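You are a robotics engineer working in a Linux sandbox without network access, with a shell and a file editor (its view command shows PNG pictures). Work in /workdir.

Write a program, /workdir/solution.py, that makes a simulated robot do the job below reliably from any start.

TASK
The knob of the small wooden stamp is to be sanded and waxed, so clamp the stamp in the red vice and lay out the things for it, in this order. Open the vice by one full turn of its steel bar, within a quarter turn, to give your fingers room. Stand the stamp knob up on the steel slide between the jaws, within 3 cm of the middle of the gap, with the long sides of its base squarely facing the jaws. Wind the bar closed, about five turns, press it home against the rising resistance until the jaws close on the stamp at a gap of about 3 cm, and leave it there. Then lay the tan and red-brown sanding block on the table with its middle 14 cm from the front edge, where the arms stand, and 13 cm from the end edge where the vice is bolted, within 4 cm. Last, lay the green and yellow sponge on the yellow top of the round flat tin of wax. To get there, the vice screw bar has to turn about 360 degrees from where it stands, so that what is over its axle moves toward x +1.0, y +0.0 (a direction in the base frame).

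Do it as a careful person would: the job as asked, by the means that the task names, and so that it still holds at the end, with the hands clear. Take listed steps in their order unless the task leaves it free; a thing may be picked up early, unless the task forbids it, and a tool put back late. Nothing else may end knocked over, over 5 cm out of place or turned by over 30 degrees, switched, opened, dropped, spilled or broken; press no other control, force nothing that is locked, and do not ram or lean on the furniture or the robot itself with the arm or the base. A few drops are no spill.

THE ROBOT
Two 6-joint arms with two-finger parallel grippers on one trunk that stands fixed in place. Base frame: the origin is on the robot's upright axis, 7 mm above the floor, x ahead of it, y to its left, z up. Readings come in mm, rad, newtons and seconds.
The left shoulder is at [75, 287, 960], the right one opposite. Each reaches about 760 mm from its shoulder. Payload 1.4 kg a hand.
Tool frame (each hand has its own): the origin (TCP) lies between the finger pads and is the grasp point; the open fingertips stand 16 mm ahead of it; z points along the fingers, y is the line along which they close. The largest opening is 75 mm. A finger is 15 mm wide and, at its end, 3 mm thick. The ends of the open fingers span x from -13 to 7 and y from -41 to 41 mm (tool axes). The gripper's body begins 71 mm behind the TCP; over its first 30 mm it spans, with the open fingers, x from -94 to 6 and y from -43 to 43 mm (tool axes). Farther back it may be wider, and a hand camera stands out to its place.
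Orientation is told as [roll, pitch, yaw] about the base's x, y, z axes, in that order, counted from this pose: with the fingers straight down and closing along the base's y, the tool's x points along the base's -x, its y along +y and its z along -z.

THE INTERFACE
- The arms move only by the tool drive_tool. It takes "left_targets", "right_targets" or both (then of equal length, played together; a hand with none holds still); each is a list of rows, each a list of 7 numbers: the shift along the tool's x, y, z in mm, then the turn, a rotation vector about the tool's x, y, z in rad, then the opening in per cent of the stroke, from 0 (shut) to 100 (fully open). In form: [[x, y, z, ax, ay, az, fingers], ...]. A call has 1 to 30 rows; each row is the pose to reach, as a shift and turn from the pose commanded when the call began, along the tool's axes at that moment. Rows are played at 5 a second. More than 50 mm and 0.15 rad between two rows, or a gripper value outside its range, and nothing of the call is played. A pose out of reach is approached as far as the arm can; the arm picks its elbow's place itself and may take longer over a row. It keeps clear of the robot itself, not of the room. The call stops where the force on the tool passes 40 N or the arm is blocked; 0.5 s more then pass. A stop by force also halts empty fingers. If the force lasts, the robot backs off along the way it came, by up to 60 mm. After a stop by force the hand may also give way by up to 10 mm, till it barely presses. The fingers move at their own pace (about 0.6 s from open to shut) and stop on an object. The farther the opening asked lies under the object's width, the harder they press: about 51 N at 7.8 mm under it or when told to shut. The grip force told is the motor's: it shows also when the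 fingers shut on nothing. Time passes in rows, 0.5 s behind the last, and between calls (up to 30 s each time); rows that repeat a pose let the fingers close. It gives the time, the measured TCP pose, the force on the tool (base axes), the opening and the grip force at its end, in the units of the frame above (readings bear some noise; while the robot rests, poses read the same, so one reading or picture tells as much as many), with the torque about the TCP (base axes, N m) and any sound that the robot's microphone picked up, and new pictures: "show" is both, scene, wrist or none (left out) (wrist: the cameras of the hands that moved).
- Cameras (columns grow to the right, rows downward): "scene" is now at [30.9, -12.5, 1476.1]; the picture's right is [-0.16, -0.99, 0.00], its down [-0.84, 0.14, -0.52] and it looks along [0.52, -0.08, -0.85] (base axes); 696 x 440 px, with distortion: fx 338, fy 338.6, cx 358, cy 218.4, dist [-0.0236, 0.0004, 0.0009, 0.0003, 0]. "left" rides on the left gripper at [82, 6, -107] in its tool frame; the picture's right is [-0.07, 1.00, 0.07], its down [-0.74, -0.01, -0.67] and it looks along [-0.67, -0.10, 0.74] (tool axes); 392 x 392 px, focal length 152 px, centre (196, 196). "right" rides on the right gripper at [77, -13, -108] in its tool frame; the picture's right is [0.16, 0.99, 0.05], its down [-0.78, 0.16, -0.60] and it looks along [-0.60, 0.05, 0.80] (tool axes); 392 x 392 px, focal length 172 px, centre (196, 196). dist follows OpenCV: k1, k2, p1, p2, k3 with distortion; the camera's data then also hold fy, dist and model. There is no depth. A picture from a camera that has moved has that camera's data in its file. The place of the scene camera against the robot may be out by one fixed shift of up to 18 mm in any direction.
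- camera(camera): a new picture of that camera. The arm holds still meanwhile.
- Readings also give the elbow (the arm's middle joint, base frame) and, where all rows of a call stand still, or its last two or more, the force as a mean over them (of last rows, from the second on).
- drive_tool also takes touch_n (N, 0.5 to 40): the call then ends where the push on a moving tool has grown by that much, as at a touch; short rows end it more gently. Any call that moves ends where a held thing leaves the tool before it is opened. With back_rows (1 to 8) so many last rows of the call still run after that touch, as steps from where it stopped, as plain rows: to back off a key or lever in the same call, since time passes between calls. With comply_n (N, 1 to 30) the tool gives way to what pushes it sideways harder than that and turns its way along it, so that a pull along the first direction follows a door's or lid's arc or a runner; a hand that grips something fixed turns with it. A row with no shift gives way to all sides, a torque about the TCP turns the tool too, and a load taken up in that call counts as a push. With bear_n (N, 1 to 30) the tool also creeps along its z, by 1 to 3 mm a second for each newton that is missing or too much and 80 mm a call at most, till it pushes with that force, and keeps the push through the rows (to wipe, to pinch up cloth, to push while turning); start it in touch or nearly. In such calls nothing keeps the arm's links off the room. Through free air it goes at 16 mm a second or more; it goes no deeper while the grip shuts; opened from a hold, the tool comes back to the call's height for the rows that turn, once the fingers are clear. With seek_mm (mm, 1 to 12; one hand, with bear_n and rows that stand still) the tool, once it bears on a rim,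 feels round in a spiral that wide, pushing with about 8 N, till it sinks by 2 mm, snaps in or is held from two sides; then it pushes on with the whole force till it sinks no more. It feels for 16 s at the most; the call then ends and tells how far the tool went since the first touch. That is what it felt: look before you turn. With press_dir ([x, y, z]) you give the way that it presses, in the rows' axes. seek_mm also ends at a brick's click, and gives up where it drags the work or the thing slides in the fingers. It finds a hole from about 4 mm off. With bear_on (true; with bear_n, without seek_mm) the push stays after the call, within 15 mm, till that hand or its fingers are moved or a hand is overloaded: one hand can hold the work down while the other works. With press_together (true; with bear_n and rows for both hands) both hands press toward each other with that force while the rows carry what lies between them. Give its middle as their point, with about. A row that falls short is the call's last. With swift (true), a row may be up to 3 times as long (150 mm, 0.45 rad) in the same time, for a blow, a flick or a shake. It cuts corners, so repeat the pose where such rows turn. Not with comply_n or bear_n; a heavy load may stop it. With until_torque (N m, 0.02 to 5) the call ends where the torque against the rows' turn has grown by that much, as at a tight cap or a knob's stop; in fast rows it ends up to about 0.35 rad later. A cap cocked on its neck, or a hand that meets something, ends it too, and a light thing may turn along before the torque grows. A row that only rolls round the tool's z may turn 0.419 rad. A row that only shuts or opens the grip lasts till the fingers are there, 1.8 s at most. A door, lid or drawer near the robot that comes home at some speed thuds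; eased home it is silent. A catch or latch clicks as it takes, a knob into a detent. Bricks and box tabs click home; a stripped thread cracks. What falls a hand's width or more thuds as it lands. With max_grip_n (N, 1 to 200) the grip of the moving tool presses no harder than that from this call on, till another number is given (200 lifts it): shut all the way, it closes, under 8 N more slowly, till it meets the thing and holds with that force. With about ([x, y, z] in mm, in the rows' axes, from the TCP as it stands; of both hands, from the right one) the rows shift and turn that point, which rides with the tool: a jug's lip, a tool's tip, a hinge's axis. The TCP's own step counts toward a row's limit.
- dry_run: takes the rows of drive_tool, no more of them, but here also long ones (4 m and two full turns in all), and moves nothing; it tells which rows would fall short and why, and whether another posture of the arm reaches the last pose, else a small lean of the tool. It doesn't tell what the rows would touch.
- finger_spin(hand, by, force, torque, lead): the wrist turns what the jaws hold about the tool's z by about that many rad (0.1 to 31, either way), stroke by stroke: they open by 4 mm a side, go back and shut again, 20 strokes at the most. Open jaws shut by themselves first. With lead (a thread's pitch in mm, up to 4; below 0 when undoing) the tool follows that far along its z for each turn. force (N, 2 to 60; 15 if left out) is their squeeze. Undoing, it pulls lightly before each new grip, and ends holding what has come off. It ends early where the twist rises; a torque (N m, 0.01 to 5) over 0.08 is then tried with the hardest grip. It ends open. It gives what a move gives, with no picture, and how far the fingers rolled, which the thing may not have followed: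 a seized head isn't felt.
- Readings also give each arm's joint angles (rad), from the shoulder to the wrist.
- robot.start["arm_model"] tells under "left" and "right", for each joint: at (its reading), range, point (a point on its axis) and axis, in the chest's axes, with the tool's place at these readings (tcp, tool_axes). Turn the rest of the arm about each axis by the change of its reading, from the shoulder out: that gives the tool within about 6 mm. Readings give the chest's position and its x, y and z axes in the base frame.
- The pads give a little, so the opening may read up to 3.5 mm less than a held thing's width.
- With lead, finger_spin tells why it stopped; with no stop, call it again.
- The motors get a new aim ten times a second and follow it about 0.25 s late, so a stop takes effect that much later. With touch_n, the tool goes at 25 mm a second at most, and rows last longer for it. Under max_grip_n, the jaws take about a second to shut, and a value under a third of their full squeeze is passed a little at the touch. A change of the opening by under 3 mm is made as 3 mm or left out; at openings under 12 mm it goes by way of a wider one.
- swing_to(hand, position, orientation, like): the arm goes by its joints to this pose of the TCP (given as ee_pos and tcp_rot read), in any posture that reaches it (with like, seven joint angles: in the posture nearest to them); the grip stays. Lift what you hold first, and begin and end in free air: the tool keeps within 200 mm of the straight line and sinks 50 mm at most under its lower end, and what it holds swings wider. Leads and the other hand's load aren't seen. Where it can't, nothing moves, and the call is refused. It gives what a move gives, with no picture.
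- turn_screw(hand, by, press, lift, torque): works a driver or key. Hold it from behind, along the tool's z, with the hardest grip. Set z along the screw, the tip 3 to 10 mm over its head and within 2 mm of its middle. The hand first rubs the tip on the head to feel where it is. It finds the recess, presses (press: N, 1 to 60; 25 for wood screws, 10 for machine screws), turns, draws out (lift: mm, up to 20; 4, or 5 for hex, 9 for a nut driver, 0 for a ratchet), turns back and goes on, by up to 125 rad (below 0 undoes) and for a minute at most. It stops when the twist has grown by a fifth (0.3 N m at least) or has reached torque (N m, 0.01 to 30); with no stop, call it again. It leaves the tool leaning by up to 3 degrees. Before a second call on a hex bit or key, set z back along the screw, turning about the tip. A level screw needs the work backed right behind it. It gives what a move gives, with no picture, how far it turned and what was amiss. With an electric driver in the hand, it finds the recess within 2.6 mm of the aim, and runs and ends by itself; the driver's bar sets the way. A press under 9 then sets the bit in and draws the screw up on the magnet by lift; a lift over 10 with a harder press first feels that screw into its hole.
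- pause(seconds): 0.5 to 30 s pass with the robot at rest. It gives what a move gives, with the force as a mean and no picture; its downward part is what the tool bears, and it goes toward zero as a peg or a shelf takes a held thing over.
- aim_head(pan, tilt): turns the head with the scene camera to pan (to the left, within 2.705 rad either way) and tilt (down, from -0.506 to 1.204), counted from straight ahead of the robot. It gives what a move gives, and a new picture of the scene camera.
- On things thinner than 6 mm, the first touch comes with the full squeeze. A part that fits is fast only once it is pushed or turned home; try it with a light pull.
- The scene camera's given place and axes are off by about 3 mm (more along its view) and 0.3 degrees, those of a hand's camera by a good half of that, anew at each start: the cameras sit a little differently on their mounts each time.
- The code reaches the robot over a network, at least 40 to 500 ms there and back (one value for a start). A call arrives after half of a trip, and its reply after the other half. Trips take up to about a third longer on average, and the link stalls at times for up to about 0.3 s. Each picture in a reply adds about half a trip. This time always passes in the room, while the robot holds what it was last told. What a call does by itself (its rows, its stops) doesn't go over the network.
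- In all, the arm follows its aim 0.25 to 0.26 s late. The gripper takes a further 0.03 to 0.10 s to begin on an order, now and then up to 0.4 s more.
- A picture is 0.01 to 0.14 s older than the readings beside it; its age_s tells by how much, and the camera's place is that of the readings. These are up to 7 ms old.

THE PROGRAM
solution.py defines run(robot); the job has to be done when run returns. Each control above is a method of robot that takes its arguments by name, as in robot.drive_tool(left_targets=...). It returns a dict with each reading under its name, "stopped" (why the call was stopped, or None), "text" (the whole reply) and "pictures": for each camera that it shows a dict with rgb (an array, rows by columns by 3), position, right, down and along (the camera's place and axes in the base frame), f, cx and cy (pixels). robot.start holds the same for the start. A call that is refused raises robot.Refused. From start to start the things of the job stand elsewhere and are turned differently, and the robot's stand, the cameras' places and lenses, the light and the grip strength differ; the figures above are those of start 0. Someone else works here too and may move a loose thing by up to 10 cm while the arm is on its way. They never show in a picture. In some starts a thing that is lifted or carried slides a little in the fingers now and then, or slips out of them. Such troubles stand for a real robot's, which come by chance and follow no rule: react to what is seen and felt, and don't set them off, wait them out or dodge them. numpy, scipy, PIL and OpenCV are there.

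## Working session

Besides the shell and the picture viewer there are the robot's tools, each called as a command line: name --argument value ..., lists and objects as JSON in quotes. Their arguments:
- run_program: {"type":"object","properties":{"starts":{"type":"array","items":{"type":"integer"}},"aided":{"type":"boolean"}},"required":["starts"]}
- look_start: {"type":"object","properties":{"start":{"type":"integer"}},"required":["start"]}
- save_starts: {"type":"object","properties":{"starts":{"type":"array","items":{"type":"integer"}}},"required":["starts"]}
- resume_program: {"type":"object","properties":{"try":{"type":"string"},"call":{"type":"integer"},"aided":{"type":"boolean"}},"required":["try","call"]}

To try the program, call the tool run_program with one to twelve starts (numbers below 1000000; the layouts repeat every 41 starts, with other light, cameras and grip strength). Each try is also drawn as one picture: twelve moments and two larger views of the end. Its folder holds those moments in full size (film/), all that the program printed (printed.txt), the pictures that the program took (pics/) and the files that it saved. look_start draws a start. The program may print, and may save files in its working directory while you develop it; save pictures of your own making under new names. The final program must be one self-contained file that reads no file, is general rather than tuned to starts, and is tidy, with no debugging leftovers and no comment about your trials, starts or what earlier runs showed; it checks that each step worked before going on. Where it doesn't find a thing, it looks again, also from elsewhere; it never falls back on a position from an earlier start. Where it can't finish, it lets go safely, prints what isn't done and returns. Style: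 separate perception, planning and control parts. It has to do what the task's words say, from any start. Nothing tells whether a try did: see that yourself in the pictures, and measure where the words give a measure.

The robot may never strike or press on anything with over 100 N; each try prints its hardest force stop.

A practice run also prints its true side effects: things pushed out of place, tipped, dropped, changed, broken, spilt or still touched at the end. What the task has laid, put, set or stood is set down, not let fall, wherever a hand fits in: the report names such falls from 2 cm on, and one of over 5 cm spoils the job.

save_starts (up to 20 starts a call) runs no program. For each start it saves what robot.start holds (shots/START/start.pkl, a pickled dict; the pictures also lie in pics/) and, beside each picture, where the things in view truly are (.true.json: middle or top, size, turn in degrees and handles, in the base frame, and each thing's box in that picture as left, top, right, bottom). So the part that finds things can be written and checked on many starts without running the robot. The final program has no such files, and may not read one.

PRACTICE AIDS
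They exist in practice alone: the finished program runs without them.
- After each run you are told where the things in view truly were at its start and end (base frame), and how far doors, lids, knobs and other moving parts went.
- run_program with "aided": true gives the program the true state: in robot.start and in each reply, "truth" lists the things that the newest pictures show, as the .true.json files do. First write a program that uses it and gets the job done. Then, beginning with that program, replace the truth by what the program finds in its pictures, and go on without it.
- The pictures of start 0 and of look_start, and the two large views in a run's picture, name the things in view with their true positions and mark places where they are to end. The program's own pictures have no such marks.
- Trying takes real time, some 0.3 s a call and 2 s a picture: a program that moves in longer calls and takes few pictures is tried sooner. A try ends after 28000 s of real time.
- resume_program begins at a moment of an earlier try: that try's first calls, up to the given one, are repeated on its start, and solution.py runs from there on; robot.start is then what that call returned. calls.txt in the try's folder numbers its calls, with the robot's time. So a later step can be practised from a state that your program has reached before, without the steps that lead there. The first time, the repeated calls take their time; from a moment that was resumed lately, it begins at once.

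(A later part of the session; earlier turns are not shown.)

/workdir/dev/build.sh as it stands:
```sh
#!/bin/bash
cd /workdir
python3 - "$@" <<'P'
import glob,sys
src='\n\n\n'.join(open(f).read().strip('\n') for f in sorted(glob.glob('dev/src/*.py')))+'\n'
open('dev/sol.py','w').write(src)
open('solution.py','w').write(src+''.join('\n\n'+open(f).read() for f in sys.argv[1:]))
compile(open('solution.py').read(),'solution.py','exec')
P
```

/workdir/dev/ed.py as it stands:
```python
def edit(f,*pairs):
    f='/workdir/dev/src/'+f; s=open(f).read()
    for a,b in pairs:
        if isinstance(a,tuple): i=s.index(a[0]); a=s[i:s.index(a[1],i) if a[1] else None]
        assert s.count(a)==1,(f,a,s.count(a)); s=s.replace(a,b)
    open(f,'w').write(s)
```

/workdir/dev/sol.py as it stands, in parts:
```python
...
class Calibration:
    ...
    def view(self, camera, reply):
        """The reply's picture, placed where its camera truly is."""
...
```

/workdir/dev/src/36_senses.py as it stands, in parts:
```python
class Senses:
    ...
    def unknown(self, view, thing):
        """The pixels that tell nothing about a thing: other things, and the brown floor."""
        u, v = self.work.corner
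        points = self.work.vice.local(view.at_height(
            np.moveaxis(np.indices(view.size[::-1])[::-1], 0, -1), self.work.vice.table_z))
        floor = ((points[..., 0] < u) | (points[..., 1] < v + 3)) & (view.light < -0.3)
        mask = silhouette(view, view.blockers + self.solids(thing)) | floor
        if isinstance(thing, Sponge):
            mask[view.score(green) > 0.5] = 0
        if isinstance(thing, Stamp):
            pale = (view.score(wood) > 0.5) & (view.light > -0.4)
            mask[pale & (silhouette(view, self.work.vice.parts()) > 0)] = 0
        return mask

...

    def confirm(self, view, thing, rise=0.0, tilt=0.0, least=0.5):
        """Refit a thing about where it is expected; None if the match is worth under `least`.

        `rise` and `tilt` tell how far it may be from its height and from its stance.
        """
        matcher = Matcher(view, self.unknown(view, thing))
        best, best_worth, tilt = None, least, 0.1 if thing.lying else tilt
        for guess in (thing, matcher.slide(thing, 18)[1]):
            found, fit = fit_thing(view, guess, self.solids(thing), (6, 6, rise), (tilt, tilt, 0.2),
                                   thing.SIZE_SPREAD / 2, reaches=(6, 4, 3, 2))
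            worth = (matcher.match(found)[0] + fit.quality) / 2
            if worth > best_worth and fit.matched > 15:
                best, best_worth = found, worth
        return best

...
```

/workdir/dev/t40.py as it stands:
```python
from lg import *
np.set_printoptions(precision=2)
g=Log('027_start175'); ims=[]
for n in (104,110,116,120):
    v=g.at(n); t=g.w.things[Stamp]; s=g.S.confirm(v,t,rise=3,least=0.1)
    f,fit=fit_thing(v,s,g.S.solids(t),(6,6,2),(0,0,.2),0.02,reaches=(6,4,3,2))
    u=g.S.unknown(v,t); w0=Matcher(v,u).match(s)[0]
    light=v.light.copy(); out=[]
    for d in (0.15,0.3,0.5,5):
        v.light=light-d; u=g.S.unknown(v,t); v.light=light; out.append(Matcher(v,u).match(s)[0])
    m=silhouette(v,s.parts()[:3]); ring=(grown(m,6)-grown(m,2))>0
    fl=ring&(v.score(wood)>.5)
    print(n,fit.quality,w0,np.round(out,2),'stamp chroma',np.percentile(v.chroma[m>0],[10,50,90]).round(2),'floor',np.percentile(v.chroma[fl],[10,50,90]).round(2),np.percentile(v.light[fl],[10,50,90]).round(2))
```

```bash
cd /workdir && cat > /tmp/e.py <<'E'
import sys; sys.path.insert(0,'/workdir/dev')
from ed import edit
edit('36_senses.py',("""        floor = ((points[..., 0] < u) | (points[..., 1] < v + 3)) & (view.light < -0.3)
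""","""        dull = (view.light < -0.3) | (view.chroma < 0.5)
        floor = ((points[..., 0] < u) | (points[..., 1] < v + 3)) & dull
"""),("tilt=0.0, least=0.5)","tilt=0.0, least=0.45)"))
E
python3 /tmp/e.py; dev/build.sh dev/dbg.py; python3 dev/t40.py; grep -n "settle<stroke" runs/027_start200/trace.txt | sed -n 1,24p | cut -c1-200; cat dev/src/52_crank.py
```

```text
104 0.4909090909090909 0.649468831590638 [0.68 0.67 0.62 0.62] stamp chroma [0.27 0.77 0.94] floor [0.38 0.43 0.45] [-0.43 -0.3  -0.23]
110 0.4954954954954955 0.6464905498495404 [0.7  0.68 0.64 0.64] stamp chroma [0.28 0.78 0.95] floor [0.38 0.43 0.45] [-0.42 -0.3  -0.23]
116 0.5185185185185185 0.6530703698798925 [0.7  0.67 0.63 0.63] stamp chroma [0.27 0.76 0.92] floor [0.38 0.42 0.44] [-0.39 -0.3  -0.23]
120 0.549618320610687 0.6344441130547944 [0.6  0.59 0.58 0.58] stamp chroma [0.25 0.79 0.91] floor [0.32 0.42 0.45] [-0.85 -0.36 -0.24]
17:#41 r nudge<settle<stroke [ -35.5 -174.9   -3.1] aim [-2.5  2.9 -7. ] dq [  3  19 -11  -2   7   1] w 0.0 F [-0.2  0.5 -0.1] sp 13
18:#42 r trim<settle<stroke [ -36.8 -174.9   -7.7] aim [-2.6  3.3 -5.9] dq [  3  16 -12   7  10   0] w 0.0 F [-0.4  0.5 -0.4] sp 13
19:#43 r nudge<settle<stroke [ -36.9 -157.1   -5.8] aim [ 3.   1.8 10.9] dq [  3 -17   0  -2  -3  -1] w 0.0 F [0.6 0.5 0.3] sp 14
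20:#44 r nudge<settle<stroke [ -35.9 -142.    -7. ] aim [ 2.6  2.5 10.8] dq [  5 -20   5  -1  -4   1] w 0.0 F [0.7 0.6 0.2] sp 16
21:#45 r nudge<settle<stroke [ -37.4 -123.3   -7.3] aim [ 3.   1.3 11.3] dq [  3 -18   6 -11  -6   8] w 0.0 F [0.7 0.4 0.7] sp 18
35:#60 r nudge<settle<stroke [   2.1 -173.7   -8.4] aim [-0.5  1.8 -6.9] dq [  4  14 -10   9  -8   0] w 0.0 F [ 1.3  0.7 -0.8] sp 13
36:#61 r nudge<settle<stroke [   3.3 -156.8   -8. ] aim [ 3.3  1.6 11.3] dq [  3 -15  -7   8  -3   1] w 0.0 F [ 0.9  0.6 -0.2] sp 14
37:#62 r nudge<settle<stroke [   2.8 -139.2   -7.6] aim [ 2.8  1.  10.3] dq [  1 -10  -9   1   1   6] w 0.0 F [0.3 0.3 0.2] sp 15
38:#63 r nudge<settle<stroke [   5.3 -137.7   -8.8] aim [-0.9 15.8 10.7] dq [ 21 -11  -3  -7  10   3] w 0.0 F [ 2.4  2.7 -0.1] sp 15
53:#79 r nudge<settle<stroke [ -54.2 -179.9   96.7] aim [ 0.1 -2.9  8.6] dq [ -5 -15   7 -11   5   5] w 0.0 F [-0.4 -0.7  1.1] sp 22
54:#80 r nudge<settle<stroke [ -54.7 -169.    95.4] aim [1.1 2.5 9. ] dq [  5 -18   8  -9  -7   8] w 0.0 F [0.8 0.6 0.8] sp 24
55:#81 r nudge<settle<stroke [ -54.4 -146.6   93.5] aim [ 1.4  1.7 10.5] dq [  4 -25  17 -13 -12   5] w 0.0 F [1.1 0.5 0.8] sp 25
56:#82 r nudge<settle<stroke [ -55.  -132.1   94.2] aim [ 1.6  2.6 10.4] dq [  5 -15   0  -9  -5   5] w 0.0 F [0.7 0.6 0.7] sp 29
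62:#89 r nudge<settle<stroke [   2.8 -175.3   -5.6] aim [-1.   1.  -8.1] dq [  2  17 -10   4  -6   5] w 0.0 F [ 0.9  0.5 -0.5] sp 13
63:#90 r nudge<settle<stroke [   4.  -160.8   -5.1] aim [ 3.1  2.7 11.5] dq [  5 -16  -4   4  -4   0] w 0.0 F [ 1.2  0.8 -0.1] sp 14
64:#91 r nudge<settle<stroke [   2.2 -142.7   -9. ] aim [ 3.4  3.1 13. ] dq [  6 -17   1  -9  -8   5] w 0.0 F [1.6 0.9 0.2] sp 14
65:#92 r nudge<settle<stroke [   6.1 -140.    -8.2] aim [-1.2 17.3 12.7] dq [ 24 -21  14 -18   5   9] w 0.0 F [2.9 2.8 0.2] sp 15
66:#93 r trim<settle<stroke [   5.6 -138.5   -9.3] aim [-5.5 29.8 13.4] dq [ 36 -16   1  -9  36   4] w 0.0 F [2.3 4.3 0. ] sp 16
112:#147 r nudge<settle<stroke [ -74.5 -166.4   48.7] aim [ 2.9  1.  11.8] dq [  3 -16   1 -21  -4   9] w 0.0 F [0.8 0.4 1.4] sp 41
113:#148 r nudge<settle<stroke [ -72.4 -150.3   53.7] aim [1.4 1.6 8.9] dq [  3 -16   8 -16  -5   7] w 0.0 F [0.7 0.4 1. ] sp 43
114:#149 r nudge<settle<stroke [ -72.6 -132.2   53.2] aim [-0.2  1.2  7. ] dq [  3 -23  21  -7  -7   3] w 0.0 F [0.5 0.2 0.5] sp 44
125:#161 r nudge<settle<stroke [   4.  -178.3  110.7] aim [-0.2  1.7 -7.8] dq [ 3 11  2 -1 -6  3] w 0.0 F [ 0.8  0.5 -0.3] sp 13
126:#162 r nudge<settle<stroke [   3.9 -161.9  105.4] aim [ 1.2  2.2 13.2] dq [  4 -24  11 -11  -8   5] w 0.0 F [1.  0.5 0.7] sp 14
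127:#163 r nudge<settle<stroke [   3.8 -143.7  110.9] aim [ 0.6  1.6 11.3] dq [  4 -26  22 -18 -11   7] w 0.0 F [1.  0.3 0.9] sp 15
# ======================================================================================
# Planning: pushing the bar round with the shut fingers
# ======================================================================================

class Crank:
    """Fingertip poses about the vice's screw, told by angle, radius and depth.

    The depth is how far the fingertips reach past the middle of the bar. The hand
    lies on its side, so that the fingers' steep backs do the pushing. It works in
    strokes of under half a turn, on the half of the circle that faces the robot.
    """

    TIP = np.array([-3.0, 0.0, 16.0])
    FLANKS = np.array([(x, side * y, 16 - back) for back in range(70) for side in (-1, 1)
                       for x, y in ((7, 3 + back / 3), (-13, 3 + back / 3), (-13 - back, 3))])
    DEPTH, CLEAR = 16.0, -34.0
    STANCE = np.array([58, 84]) * DEG       # the fingers' slant to the bar's plane, and their lean
    RANGE = np.array([[12, 45], [80, 95]]) * DEG
    RUN_UP = 16 * DEG
    LONGEST = 140 * DEG     # after half a turn, the bar would look as if it hadn't moved

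    def __init__(self, arm, vice):
        self.arm, self.vice = arm, vice
        spare = min(arm.solve(*arm.pose(self.posture(end, self.DEPTH)))[1]
                    for end in (-106 * DEG, 106 * DEG))
        self.farthest = np.interp(spare, (20, 40), (106, 118)) * DEG    # from the front

    def posture(self, angle, depth, near_radius=None):
        """The posture that comes as near to the best stance as the arm's range allows."""
        vice, arm, balls = self.vice, self.arm, hand_balls(0)
        radius = 62 * math.cos(angle) ** 2 + 60 * vice.scale * math.sin(angle) ** 2
        if near_radius is not None:
            radius = np.clip(np.clip(radius, near_radius - 5, near_radius + 5), 52, 68)
        crossing = vice.hub + vice.spoke(angle) * radius

        def solve(stance, deep):
            R = tool_axes(vice.yaw + stance[0], stance[1], math.pi / 2)
            return arm.solve(crossing + vice.axes[:, 1] * deep - R @ self.TIP, R)

        def strain(stance):
            off = [(stance - self.STANCE) / (12 * DEG)]
            for deep in (self.DEPTH, self.CLEAR):
                q, spare = solve(stance, deep)
                excess = np.r_[(14 - spare) / 2, (abs(q[4]) - 60 * DEG) / (10 * DEG),
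                               (arm.LOW + 0.25 - q) / 0.05, (q - arm.HIGH + 0.25) / 0.05,
                               (q[2] - 2.55) / 0.15, (40 - ROBOT_DECK.arm_room(arm, q, balls)) / 4]
                off.append(np.maximum(excess, 0))
            return np.concatenate(off)

        starts = np.array(list(itertools.product(range(14, 58, 6), (70, 82)))) * DEG
        start = min(starts, key=lambda stance: norm(strain(stance)))
        q, spare = solve(least_squares(strain, start, bounds=self.RANGE, xtol=1e-4).x, depth)
        if spare < 3:
            raise Failure("the bar is out of the arm's reach")
        return q

    def polar(self, q, points):
        """Angles, radii and depths of points of the tool, in a posture."""
        p, R = self.arm.pose(q)
        u, depth, w = ((p + points @ R.T - self.vice.hub) @ self.vice.axes).T
        return np.arctan2(w, -u), np.hypot(u, w), depth

    def place(self, q):
        return self.polar(q, self.TIP)

    def pushed_to(self, q, sense):
        """The angle of the bar's end that lies against the fingers in a posture."""
        angles, radii, depths = self.polar(q, self.FLANKS)
        beside = np.abs(depths) < np.abs(depths).min() + 2
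        return sense * (sense * angles + 4 / radii)[beside].max()

    def touching(self, spoke, sense):
        """The fingertips' angle when they lie against the bar's end, as far as they can go."""
        angle = np.clip(spoke, -self.farthest, self.farthest)
        for _ in range(3):
            angle += spoke - self.pushed_to(self.posture(angle, self.DEPTH), sense)
            angle = np.clip(angle, -self.farthest, self.farthest)
        return angle

    def stroke(self, sense, turn):
        """For the next stroke: the angle of the end to push, and the fingers' first and last."""
        ahead = sense * (120 * DEG - self.farthest)
        spoke = wrap(self.vice.bar - ahead, math.pi) + ahead
        first = self.touching(spoke, sense) - sense * self.RUN_UP
        last = self.touching(spoke + sense * min(turn, self.LONGEST), sense)
        return spoke, np.clip(first, -self.farthest, self.farthest), last
```

```bash
cd /workdir; awk 'length>100{print FILENAME": "FNR}' dev/src/*.py; python3 -m pyflakes dev/sol.py 2>&1 | head
```

```text
dev/src/30_vision.py: 25
dev/src/32_vice.py: 136
dev/src/32_vice.py: 172
python3.13: No module named pyflakes
```

run_program --starts '[205,206,207,208,210,211,212,213,214,215,217,218]'

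```text
start 205: the program ran to its end; ended at 870 s after 545 calls; force stops 0; side effects: none; picture: runs/028_start205/film.png
truly, at the start (base frame, mm): vice screw bar middle [629.0, -172.0, 773.0], turned to 3400.0 degrees (shut 0.0, open 200.0); grade stamp middle [474.0, 54.0, 765.0], turned -44.0 degrees; vice jaw middle [627.0, -101.0, 795.0], slid to 53.5 (shut 0.0, open 76.0); sanding block middle [598.0, 148.0, 743.0], turned 102.0 degrees; right front corner of the table top [397.0, 154.0, 729.0], turned -88.0 degrees; scouring sponge middle [482.0, 204.0, 745.0]; tin of table wax middle [319.0, 289.0, 739.0], turned -86.0 degrees
truly, at the end (base frame, mm): vice screw bar middle [629.0, -144.0, 773.0], turned to 1630.9 degrees (shut 0.0, open 200.0); grade stamp middle [630.0, -60.0, 824.0], turned 5.0 degrees; vice jaw middle [626.0, -73.0, 795.0], slid to 25.7 (shut 0.0, open 76.0); sanding block middle [415.0, 67.0, 743.0], turned 116.0 degrees; right front corner of the table top [397.0, 154.0, 729.0], turned -88.0 degrees; scouring sponge middle [325.0, 286.0, 764.0]; tin of table wax middle [319.0, 289.0, 739.0], turned -86.0 degrees
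truly, parts that move: vice screw bar turns from 0 (shut) to 200 (open) degrees: 3400 at the start, 1630.9 to 3755.1 on the way, 1630.9 at the end; vice jaw slides from 0 (shut) to 76 (open) mm: 53.5 at the start, 25.7 to 59.1 on the way, 25.7 at the end; sander switch turns from -22 (shut) to 22 (open) degrees: -22 at the start, -22 to -22 on the way, -22 at the end; sanding disc turns from 0 (shut) to 360 (open) degrees: 0 at the start, 0 to 0 on the way, 0 at the end
#34 ready n11 scale 0.942 gap 56.9 bar -20 [-370.   -8.] None

#99 wound 359 gap 62.9 Fmed 1.8 [ 1.9 -1.2  0.7  1.8  1.5  1.3]
#102 loc stamp [-157  114    0] y-39 t0
#122 TAKE stamp right cost 1.8 True width 27.0 of 28
#124  held q0.68 m67 [ -9 -33 153] y-0 t5 (array([-1. , -0.1,  4.1]), array([-0.4, -3.3,  0.9]))
#140 SET stamp True [  4 -45  66] y0 t8 off [3.8 1.4 1.7]
#143  conf stamp q0.95 m103 w0.60 [  3 -46  62] y1 t1
#238  settle 6.2/4.0 [ 3.2 -5.3  0.8]
[38+0 c1.5 F8]
#465 wound 2135 gap 27.3 Fmed 1.6 [1.2 1.  2.3 5.2 7.1 8. ]
#468  conf stamp q0.88 m68 w0.69 [  4 -10  62] y2 t4
#471 loc sanding block [-25 210   0] y-80 t0
#489 TAKE sanding block left cost 3.0 True width 57.5 of 58
#491  held q0.46 m58 [-221  135   50] y-65 t2 (array([-2.5,  0.2, -7.7]), array([ 1.1,  1.3, -1.3]))
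#505 SET sanding block True [-219  129    2] y-65 t1 off [ 2.5 -1.2  1.5]
#508 loc sanding block [-221  128    0] y-66 t0
#509 loc sponge [-146  272    0] y10 t0
#510 loc tin [-317  367    0] y24 t0
#528 TAKE sponge left cost 2.0 True width 52.9 of 61
#530  held q0.61 m62 [-322  367   59] y10 t2 (array([ 2.4, -0.2, -0.2]), array([-0.2, -2.6,  0. ]))
#542 SET sponge True [-310  368   23] y10 t1 off [ 6.2  1.2 -1.1]
#545 find tin None
#545 loc sponge [-311  363   24] y9 t0
The job is done.
#545 cpu 81

start 206: the program ran to its end; ended at 853 s after 604 calls; force stops 0; side effects: none; picture: runs/028_start206/film.png
truly, at the start (base frame, mm): vice screw bar middle [705.0, -201.0, 873.0], turned to 3400.0 degrees (shut 0.0, open 200.0); grade stamp middle [576.0, 89.0, 865.0], turned 49.0 degrees; vice jaw middle [707.0, -122.0, 898.0], slid to 59.5 (shut 0.0, open 84.0); sanding block middle [752.0, 256.0, 840.0], turned 129.0 degrees; right front corner of the table top [467.0, 174.0, 825.0], turned -91.0 degrees; scouring sponge middle [553.0, 232.0, 842.0]; tin of table wax middle [408.0, 323.0, 836.0], turned -5.0 degrees; moisture meter middle [700.0, 388.0, 838.0], turned -16.0 degrees
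truly, at the end (base frame, mm): vice screw bar middle [706.0, -170.0, 873.0], turned to 1640.1 degrees (shut 0.0, open 200.0); grade stamp middle [695.0, -78.0, 930.0], turned -1.0 degrees; vice jaw middle [708.0, -91.0, 898.0], slid to 28.7 (shut 0.0, open 84.0); sanding block middle [465.0, 66.0, 840.0], turned 131.0 degrees; right front corner of the table top [467.0, 174.0, 825.0], turned -91.0 degrees; scouring sponge middle [411.0, 319.0, 864.0]; tin of table wax middle [408.0, 323.0, 836.0], turned -5.0 degrees
truly, parts that move: vice screw bar turns from 0 (shut) to 200 (open) degrees: 3400 at the start, 1640.1 to 3764.6 on the way, 1640.1 at the end; vice jaw slides from 0 (shut) to 84 (open) mm: 59.5 at the start, 28.7 to 65.9 on the way, 28.7 at the end; moisture meter power key slides from 0 (shut) to 2 (open) mm: -0 at the start, -0 to -0 on the way, -0 at the end; sander switch turns from -22 (shut) to 22 (open) degrees: -22 at the start, -22 to -22 on the way, -22 at the end; sanding disc turns from 0 (shut) to 360 (open) degrees: 0 at the start, 0 to 0 on the way, 0 at the end
#35 ready n11 scale 1.053 gap 56.8 bar -18 [-372.   -6.] None
#39  drift r [  5. -16.  -5.]

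#98 wound 358 gap 62.7 Fmed 2.0 [-0.7  1.9  2.2  2.   2.   2. ]
#101 loc stamp [-129  144    0] y49 t0
#110  drift r [ 13. -12. -13.]
#110  conf stamp q0.52 m81 w0.67 [-127  148   -4] y51 t0
#116  settle 2.8/1.2 [-0.   1.3  2.5]
#120 TAKE stamp right cost 6.0 True width 29.3 of 32
#123  drift r [ 14.  -7. -13.]
#123  held q0.74 m84 [  2 -37 153] y3 t20 (array([-4.1, -3.4,  4.6]), array([ 1.5, -8. , -4.9]))
#131  settle 5.3/1.5 [ 1.1 -1.4 -5. ]
#142 SET stamp True [ -1 -41  60] y1 t11 off [ 4.5  5.9 -7.7]
#145  drift r [ 7. -4. -5.]
#145  conf stamp q0.79 m108 w0.58 [-11 -49  61] y2 t1
#149  drift r [-2. -9.  1.]
#164  drift r [  2. -11.  -3.]
[51+0 c1.7 F8]
#505 wound 2128 gap 27.3 Fmed 1.3 [1.6 2.6 3.6 5.8 7.1 8. ]
#508  drift r [ 10.  -7. -10.]
#508  conf stamp q0.77 m118 w0.66 [-11 -12  61] y0 t1
#512 loc sanding block [ 36 306   0] y-49 t0
#527 DRAG left True 160 mm 0 [-109  352    0] y-49 t0
#530 loc sanding block [-102  358    0] y-47 t0
#544 TAKE sanding block left cost 2.4 True width 60.5 of 63
#547  held q0.15 m23 [-243  119   36] y-46 t1 (array([ 0.6, -1.4, -5.3]), array([-0.9,  0.5, -0. ]))
#563 SET sanding block True [-235  115   -2] y-47 t1 off [ 4.5 -3.  -2.3]
#566 loc sanding block [-236  120    0] y-48 t0
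#567 loc sponge [-155  280    0] y-40 t0
#568 loc tin [-295  364    0] y1 t0
#587 TAKE sponge left cost 1.8 True width 58.5 of 68
#589  held q0.32 m39 [-301  368   56] y-40 t1 (array([ 6.3,  1.8, -3.8]), array([-0.2,  0.1,  0.2]))
#601 SET sponge True [-296  364   21] y-40 t0 off [-0.3 -0.3 -3.6]
#604 find tin None
#604 loc sponge [-293  359   24] y-40 t0
The job is done.
#604 cpu 109

start 207: the program ran to its end; ended at 889 s after 579 calls; force stops 0; side effects: none; picture: runs/028_start207/film.png
truly, at the start (base frame, mm): vice screw bar middle [636.0, -279.0, 771.0], turned to 3400.0 degrees (shut 0.0, open 200.0); grade stamp middle [514.0, -14.0, 764.0], turned -163.0 degrees; vice jaw middle [639.0, -208.0, 794.0], slid to 53.6 (shut 0.0, open 76.0); sanding block middle [733.0, 88.0, 741.0], turned 160.0 degrees; right front corner of the table top [426.0, 61.0, 728.0], turned -92.0 degrees; scouring sponge middle [544.0, 149.0, 743.0]; tin of table wax middle [398.0, 140.0, 738.0], turned -11.0 degrees
truly, at the end (base frame, mm): vice screw bar middle [637.0, -251.0, 771.0], turned to 1624.5 degrees (shut 0.0, open 200.0); grade stamp middle [646.0, -167.0, 823.0], turned 179.0 degrees; vice jaw middle [640.0, -180.0, 794.0], slid to 25.6 (shut 0.0, open 76.0); sanding block middle [436.0, -33.0, 741.0], turned 162.0 degrees; right front corner of the table top [426.0, 61.0, 728.0], turned -92.0 degrees; scouring sponge middle [403.0, 130.0, 763.0]; tin of table wax middle [398.0, 140.0, 738.0], turned -11.0 degrees
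truly, parts that move: vice screw bar turns from 0 (shut) to 200 (open) degrees: 3400 at the start, 1624.5 to 3755.4 on the way, 1624.5 at the end; vice jaw slides from 0 (shut) to 76 (open) mm: 53.6 at the start, 25.6 to 59.2 on the way, 25.6 at the end; sander switch turns from -22 (shut) to 22 (open) degrees: -22 at the start, -22 to -22 on the way, -22 at the end; moisture meter power key slides from 0 (shut) to 1 (open) mm: -0 at the start, -0 to -0 on the way, -0 at the end; sanding disc turns from 0 (shut) to 360 (open) degrees: 0 at the start, 0 to 0 on the way, 0 at the end
#37 ready n11 scale 0.941 gap 57.0 bar -20 [-372.  -10.] None

#102 wound 358 gap 63.0 Fmed 1.9 [-0.4  1.   2.1  2.2  1.8  1.6]
#105 loc stamp [-139  147    0] y19 t0
#122 TAKE stamp right cost 2.1 True width 27.0 of 28
#125  drift r [-2. -1.  0.]
#125  held q0.66 m72 [ -4 -33 155] y-0 t9 (array([-1.5, -0.8, -0.6]), array([ 1.5, -0. , -1.4]))
#142 SET stamp True [  6 -43  65] y0 t7 off [5.5 3.1 0.6]
#145  conf stamp q0.93 m98 w0.62 [  4 -42  62] y-0 t2
#188  settle 8.6/4.0 [ 3.2 -7.2  3.4]
#269  settle 8.7/4.0 [ 3.1 -8.2  0.5]
#322  settle 8.0/4.0 [ 2.5 -7.6  0.5]
#374  settle 7.8/4.0 [ 1.8 -7.6  0.2]
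[45+0 c1.3 F10]
#476 wound 2139 gap 27.4 Fmed 1.6 [ 0.9  1.2  2.2  3.8  8.1 10.5]
#479  conf stamp q0.88 m79 w0.69 [ 3 -7 64] y1 t6
#482 loc sanding block [ 89 263   0] y-18 t0
#491  conf sanding block q0.35 m35 w0.47 None
#491 DRAG left False 100 mm 0 [ 15 339   0] y-18 t0
#495 loc sanding block [ 23 277   0] y-16 t0
#509  settle 3.6/1.2 [-1.  -0.5 -3.5]
#516 TAKE sanding block left cost 5.4 True width 57.5 of 59
#518  held q0.67 m62 [-226  126   47] y-16 t2 (array([-3. , -0.9, -5.4]), array([ 0.4,  0.9, -0.6]))
#532 SET sanding block True [-219  125    3] y-16 t1 off [ 4.  -2.7  3.1]
#535 loc sanding block [-222  125    0] y-17 t0
#536 loc sponge [-114  321    0] y-16 t0
#537 loc tin [-269  307    0] y31 t0
#540  drift l [2. 2. 1.]
#545  drift l [1. 7. 6.]
#558 TAKE sponge left cost 2.0 True width 53.0 of 61
#561  held q0.39 m42 [-274  309   63] y-14 t1 (array([ 4.1,  0.3, -2.4]), array([-1.5, -1.1, -1.5]))
#576 SET sponge True [-262  303   23] y-16 t1 off [ 5.9 -3.2 -0.9]
#579 find tin None
#579 loc sponge [-264  295   24] y-18 t0
The job is done.
#579 cpu 95

start 208: the program ran to its end; ended at 884 s after 546 calls; force stops 0; side effects: none; picture: runs/028_start208/film.png
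truly, at the start (base frame, mm): vice screw bar middle [597.0, -240.0, 806.0], turned to 3400.0 degrees (shut 0.0, open 200.0); grade stamp middle [469.0, 17.0, 798.0], turned -138.0 degrees; vice jaw middle [596.0, -167.0, 829.0], slid to 55.2 (shut 0.0, open 78.0); sanding block middle [600.0, 123.0, 776.0], turned 112.0 degrees; right front corner of the table top [366.0, 102.0, 761.0], turned -90.0 degrees; scouring sponge middle [444.0, 253.0, 777.0]; tin of table wax middle [367.0, 135.0, 771.0], turned 3.0 degrees; moisture meter middle [662.0, 347.0, 774.0], turned -61.0 degrees; blue-stained slat middle [758.0, 494.0, 803.0], turned 3.0 degrees; sound slat middle [736.0, 529.0, 771.0], turned -3.0 degrees; sound slat middle [607.0, 666.0, 790.0], turned -124.0 degrees; grubby slat middle [739.0, 572.0, 810.0], turned 6.0 degrees
truly, at the end (base frame, mm): vice screw bar middle [597.0, -211.0, 806.0], turned to 1612.4 degrees (shut 0.0, open 200.0); grade stamp middle [597.0, -125.0, 860.0], turned -171.0 degrees; vice jaw middle [596.0, -138.0, 829.0], slid to 26.2 (shut 0.0, open 78.0); sanding block middle [382.0, 4.0, 776.0], turned 111.0 degrees; right front corner of the table top [366.0, 102.0, 761.0], turned -90.0 degrees; scouring sponge middle [367.0, 127.0, 797.0]; tin of table wax middle [367.0, 135.0, 771.0], turned 3.0 degrees
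truly, parts that move: vice screw bar turns from 0 (shut) to 200 (open) degrees: 3400 at the start, 1612.4 to 3751.3 on the way, 1612.4 at the end; vice jaw slides from 0 (shut) to 78 (open) mm: 55.2 at the start, 26.2 to 60.9 on the way, 26.2 at the end; sander switch turns from -22 (shut) to 22 (open) degrees: -22 at the start, -22 to -22 on the way, -22 at the end; moisture meter power key slides from 0 (shut) to 1 (open) mm: -0 at the start, -0 to -0 on the way, -0 at the end; sanding disc turns from 0 (shut) to 360 (open) degrees: 0 at the start, 0 to 0 on the way, 0 at the end
#35 ready n11 scale 0.972 gap 57.1 bar -24 [-370.   -8.] None
#39  drift r [ 4. -5.  2.]

#99 wound 360 gap 63.1 Fmed 2.1 [ 2.3 -0.9  1.1  2.3  2.2  2.4]
#102 loc stamp [-130  134    0] y39 t0
#120 TAKE stamp right cost 1.8 True width 28.2 of 29
#123  drift r [-5.  4. -1.]
#123  held q0.81 m87 [  4 -29 149] y-2 t10 (array([ 0.8, -1.1, -0. ]), array([0.6, 2.3, 1.6]))
#138 SET stamp True [  4 -47  66] y0 t8 off [4.4 0.2 1.8]
#141  drift r [ 2. -1.  1.]
#141  conf stamp q0.89 m117 w0.64 [  0 -47  62] y1 t1
#184  settle 8.2/4.0 [ 3.9 -7.2  0.9]
#264  settle 6.8/4.0 [ 2.5 -6.2  1.5]
#315  settle 7.9/4.0 [ 3.3 -7.2  0.5]
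#368  settle 7.9/4.0 [ 3.2 -7.   1.8]
#447  settle 7.7/4.0 [ 2.5 -7.2 -0.6]
[100+0 c1.4 F9]
#466 wound 2148 gap 27.3 Fmed 1.6 [5.5 5.6 6.1 6.4 7.6 8.8]
#469  conf stamp q0.73 m75 w0.64 [ 0 -9 63] y8 t5
#472 loc sanding block [  4 243   0] y-69 t0
#475  drift l [2. 6. 2.]
#491 TAKE sanding block left cost 2.6 True width 57.9 of 60
#493  held q0.95 m95 [-231  125   46] y-68 t1 (array([-3. , -0.4, -4.1]), array([-0.3,  0.8, -0.7]))
#508 SET sanding block True [-221  122    1] y-69 t1 off [ 4.4 -3.8  0.6]
#511 loc sanding block [-220  122    0] y-69 t0
#512 loc sponge [-156  377    0] y-15 t0
#513 loc tin [-236  256    0] y29 t0
#516  drift l [ 2. -0.  1.]
#521  drift l [0. 6. 4.]
#529 TAKE sponge left cost 2.0 True width 53.6 of 63
#531  held q0.48 m46 None None
#543 SET sponge True [-235  255   22] y-15 t0 off [ 0.8 -0.8 -1.6]
#546 find tin None
#546 loc sponge [-236  247   24] y-15 t0
The job is done.
#546 cpu 97

start 210: the program ran to its end; ended at 868 s after 565 calls; force stops 0; side effects: none; picture: runs/028_start210/film.png
truly, at the start (base frame, mm): vice screw bar middle [631.0, -76.0, 856.0], turned to 3400.0 degrees (shut 0.0, open 200.0); grade stamp middle [451.0, 192.0, 848.0], turned -75.0 degrees; vice jaw middle [636.0, 2.0, 881.0], slid to 59.1 (shut 0.0, open 83.0); sanding block middle [747.0, 339.0, 825.0], turned -69.0 degrees; right front corner of the table top [409.0, 305.0, 808.0], turned -93.0 degrees; scouring sponge middle [562.0, 400.0, 825.0]; tin of table wax middle [378.0, 375.0, 819.0], turned -143.0 degrees; moisture meter middle [698.0, 511.0, 822.0], turned -62.0 degrees; moisture meter power key middle [683.0, 541.0, 834.0], slid to -0.0 (shut 0.0, open 2.0)
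truly, at the end (base frame, mm): vice screw bar middle [633.0, -45.0, 856.0], turned to 1632.8 degrees (shut 0.0, open 200.0); grade stamp middle [639.0, 46.0, 913.0], turned 172.0 degrees; vice jaw middle [638.0, 33.0, 881.0], slid to 28.4 (shut 0.0, open 83.0); sanding block middle [405.0, 192.0, 825.0], turned -60.0 degrees; right front corner of the table top [409.0, 305.0, 808.0], turned -93.0 degrees; scouring sponge middle [381.0, 367.0, 847.0]; tin of table wax middle [378.0, 375.0, 819.0], turned -143.0 degrees
truly, parts that move: vice screw bar turns from 0 (shut) to 200 (open) degrees: 3400 at the start, 1632.8 to 3752.5 on the way, 1632.8 at the end; vice jaw slides from 0 (shut) to 83 (open) mm: 59.1 at the start, 28.4 to 65.2 on the way, 28.4 at the end; moisture meter power key slides from 0 (shut) to 2 (open) mm: -0 at the start, -0 to -0 on the way, -0 at the end; sander switch turns from -22 (shut) to 22 (open) degrees: -22 at the start, -22 to -22 on the way, -22 at the end; sanding disc turns from 0 (shut) to 360 (open) degrees: 0 at the start, 0 to 0 on the way, 0 at the end
#34 ready n11 scale 1.042 gap 56.7 bar -20 [-372.   -8.] None

#98 wound 357 gap 62.7 Fmed 1.5 [ 1.6 -0.4 -0.   1.4  2.2  2.6]
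#101 loc stamp [-190  116    0] y-71 t0
#118 TAKE stamp left cost 2.7 True width 29.6 of 31
#123  held q0.91 m106 [ -4 -29 136] y2 t7 (array([1.9, 0.7, 2.7]), array([-2.6,  0.8,  0.3]))
#142 SET stamp True [  3 -49  62] y-0 t9 off [ 3.3 -2.5 -2.3]
#149  conf stamp q0.88 m121 w0.47 [  1 -46  61] y0 t2
[75+0 c2.1 F7]
#463 wound 2131 gap 27.2 Fmed 1.4 [2.1 3.6 4.7 6.  6.7 6.5]
#466  drift r [ 2. -2. -1.]
#466  conf stamp q0.79 m94 w0.66 [  1 -11  62] y-6 t3
#470 loc sanding block [ 86 275   0] y-65 t0
#487 DRAG left True 200 mm 0 [-92 204   0] y-65 t0
#490 loc sanding block [-90 204   0] y-71 t0
#505 TAKE sanding block left cost 2.5 True width 65.1 of 65
#508  held q0.98 m118 [-240  118   36] y-56 t1 (array([-0.9, -0.9, -1.8]), array([0.3, 0.9, 0.3]))
#522 SET sanding block True [-233  117    2] y-56 t1 off [ 4.6 -0.5  2.3]
#525 loc sanding block [-234  113    0] y-56 t0
#526 loc sponge [-96 321   0] y-2 t0
#527 loc tin [-271  286    0] y2 t0
#546  settle 3.7/2.0 [-1.6 -0.8 -3.2]
#548 TAKE sponge left cost 1.8 True width 61.2 of 68
#550  drift l [-7.  5.  3.]
#550  held q0.54 m58 [-279  286   57] y1 t0 (array([ 4.2, -0. ,  0.8]), array([-0.9, -0.1, -2.8]))
#562 SET sponge True [-272  286   21] y-2 t0 off [-0.7 -0.3 -2.7]
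#565 find tin None
#565 loc sponge [-269  277   24] y-5 t0
The job is done.
#565 cpu 98

start 211: the program ran to its end; ended at 946 s after 574 calls; force stops 0; side effects: none; picture: runs/028_start211/film.png
truly, at the start (base frame, mm): vice screw bar middle [605.0, -278.0, 843.0], turned to 3400.0 degrees (shut 0.0, open 200.0); grade stamp middle [511.0, -28.0, 835.0], turned 101.0 degrees; vice jaw middle [609.0, -202.0, 867.0], slid to 57.8 (shut 0.0, open 82.0); sanding block middle [738.0, 113.0, 811.0], turned -108.0 degrees; right front corner of the table top [386.0, 94.0, 796.0], turned -93.0 degrees; scouring sponge middle [475.0, 175.0, 812.0]; tin of table wax middle [313.0, 195.0, 807.0], turned 72.0 degrees; moisture meter power key middle [680.0, 375.0, 822.0], slid to -0.0 (shut 0.0, open 2.0); moisture meter middle [687.0, 344.0, 809.0], turned -78.0 degrees
truly, at the end (base frame, mm): vice screw bar middle [607.0, -248.0, 843.0], turned to 1639.2 degrees (shut 0.0, open 200.0); grade stamp middle [612.0, -160.0, 898.0], turned 177.0 degrees; vice jaw middle [611.0, -172.0, 867.0], slid to 27.9 (shut 0.0, open 82.0); sanding block middle [384.0, -10.0, 812.0], turned -121.0 degrees; right front corner of the table top [386.0, 94.0, 796.0], turned -93.0 degrees; scouring sponge middle [316.0, 193.0, 834.0]; tin of table wax middle [313.0, 195.0, 807.0], turned 72.0 degrees
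truly, parts that move: vice screw bar turns from 0 (shut) to 200 (open) degrees: 3400 at the start, 1639.2 to 3749.1 on the way, 1639.2 at the end; vice jaw slides from 0 (shut) to 82 (open) mm: 57.8 at the start, 27.9 to 63.7 on the way, 27.9 at the end; moisture meter power key slides from 0 (shut) to 2 (open) mm: -0 at the start, -0 to -0 on the way, -0 at the end; sander switch turns from -22 (shut) to 22 (open) degrees: -22 at the start, -22 to -22 on the way, -22 at the end; sanding disc turns from 0 (shut) to 360 (open) degrees: 0 at the start, 0 to 0 on the way, 0 at the end
#34 ready n11 scale 1.019 gap 56.5 bar -24 [-370.   -6.] None
#38  drift r [ 1. -2.  5.]

#99 wound 358 gap 62.4 Fmed 2.3 [ 2.5 -0.8  0.5  1.9  2.4  2.6]
#102 loc stamp [-107  110    0] y-76 t0
#119 TAKE stamp right cost 1.8 True width 28.9 of 31
#121  held q0.76 m101 [  0 -32 148] y-3 t6 (array([-2.3,  2.6, -0.8]), array([-3.7,  2.9,  5.8]))
#137 SET stamp True [  2 -48  63] y0 t8 off [ 1.5 -1.3 -0.7]
#140  conf stamp q0.91 m136 w0.59 [  1 -49  61] y-1 t2
[71+0 c1.8 F8]
#446 wound 2120 gap 27.1 Fmed 1.6 [0.6 1.6 4.1 5.9 6.8 8.1]
#449  drift r [ 0. -1. -2.]
#449  conf stamp q0.80 m81 w0.59 [  2 -13  61] y-2 t1
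#452 loc sanding block [107 261   0] y75 t0
#472 DRAG left True 240 mm 0 [-117  188    0] y75 t0
#475 loc sanding block [-113  179    0] y61 t0
#491 TAKE sanding block right cost 2.2 True width 59.2 of 60
#493  drift r [ 6. -5. -0.]
#493  held q0.01 m1 None None
#494 STOP stopped in row 1 (right hand): the held thing left the tool; the commanded pose is now the measured one []
#496  settle 17.5/1.5 [ 8.5  5.  14.4]
#497 SET sanding block False [-113  182   -1] y61 t0 off [125.5  53.5  -1.1]
#500 loc sanding block [-239  120    0] y62 t0
#513 TAKE sanding block right cost 2.0 True width 59.2 of 60
#516  held q0.89 m117 [-234  124   34] y62 t1 (array([-0.8,  0.3, -1.7]), array([-0.4, -0.6,  0.2]))
#531 SET sanding block True [-228  125    0] y62 t1 off [ 5.3  2.8 -0.3]
#534 loc sanding block [-232  120    0] y62 t0
#535 loc sponge [-154  306    0] y-57 t0
#536 loc tin [-313  317    0] y9 t0
#553 TAKE sponge left cost 1.9 True width 58.8 of 66
#555  held q0.35 m40 [-316  316   58] y-56 t3 (array([ 1.9,  0.4, -2.1]), array([-0.9, -2.7, -1.8]))
#571 SET sponge True [-311  317   22] y-58 t0 off [ 2.4 -0.1 -1.9]
#574 find tin None
#574 loc sponge [-313  314   24] y-59 t0
The job is done.
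#574 cpu 118

start 212: the program ran to its end; ended at 789 s after 557 calls; force stops 0; side effects: none; picture: runs/028_start212/film.png
truly, at the start (base frame, mm): vice screw bar middle [658.0, -262.0, 876.0], turned to 3400.0 degrees (shut 0.0, open 200.0); grade stamp middle [531.0, -68.0, 868.0], turned -99.0 degrees; vice jaw middle [660.0, -184.0, 902.0], slid to 59.5 (shut 0.0, open 84.0); sanding block middle [695.0, 141.0, 844.0], turned -72.0 degrees; right front corner of the table top [421.0, 113.0, 828.0], turned -91.0 degrees; scouring sponge middle [541.0, 253.0, 845.0]; tin of table wax middle [394.0, 221.0, 839.0], turned 22.0 degrees; moisture meter middle [638.0, 358.0, 842.0], turned -31.0 degrees
truly, at the end (base frame, mm): vice screw bar middle [659.0, -231.0, 876.0], turned to 1630.4 degrees (shut 0.0, open 200.0); grade stamp middle [658.0, -142.0, 934.0], turned 1.0 degrees; vice jaw middle [661.0, -153.0, 902.0], slid to 28.5 (shut 0.0, open 84.0); sanding block middle [418.0, -3.0, 844.0], turned -73.0 degrees; right front corner of the table top [421.0, 113.0, 828.0], turned -91.0 degrees; scouring sponge middle [397.0, 222.0, 867.0]; tin of table wax middle [394.0, 221.0, 839.0], turned 22.0 degrees
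truly, parts that move: vice screw bar turns from 0 (shut) to 200 (open) degrees: 3400 at the start, 1630.4 to 3757.7 on the way, 1630.4 at the end; vice jaw slides from 0 (shut) to 84 (open) mm: 59.5 at the start, 28.5 to 65.7 on the way, 28.5 at the end; sander switch turns from -22 (shut) to 22 (open) degrees: -22 at the start, -22 to -22 on the way, -22 at the end; moisture meter power key slides from 0 (shut) to 2 (open) mm: -0 at the start, -0 to -0 on the way, -0 at the end; sanding disc turns from 0 (shut) to 360 (open) degrees: 0 at the start, 0 to 0 on the way, 0 at the end
#35 ready n11 scale 1.055 gap 56.6 bar -18 [-370.   -8.] None
#39  drift r [ 6. -2. -1.]

#98 wound 357 gap 62.5 Fmed 1.9 [ 2.2 -0.4  1.1  1.9  2.   1.9]
#101 loc stamp [-125   53    0] y85 t0
#104  drift r [-3.  0.  1.]
#116 TAKE stamp right cost 4.7 True width 29.6 of 32
#119  held q0.64 m66 [  1 -28 143] y-1 t17 (array([-1.6,  1.7,  4.5]), array([-0.3, -3.8,  2.4]))
#127  settle 4.3/1.5 [-0.5 -0.6 -4.2]
#138 SET stamp True [  3 -47  65] y0 t13 off [ 8.3 -0.6 -2.3]
#141  conf stamp q0.85 m104 w0.48 [ -3 -55  62] y0 t6
#145  drift r [ 5. -2. -1.]
#183  settle 6.4/4.0 [ 1.  -6.3 -0.8]
#412  settle 6.1/4.0 [ 1.9 -5.8 -0.4]
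[42+0 c1.8 F9]
#453 wound 2135 gap 27.0 Fmed 1.7 [0.8 2.2 3.7 5.6 8.1 9. ]
#456  drift r [-0. -1. -0.]
#456  conf stamp q0.84 m87 w0.58 [ -4 -20  63] y1 t6
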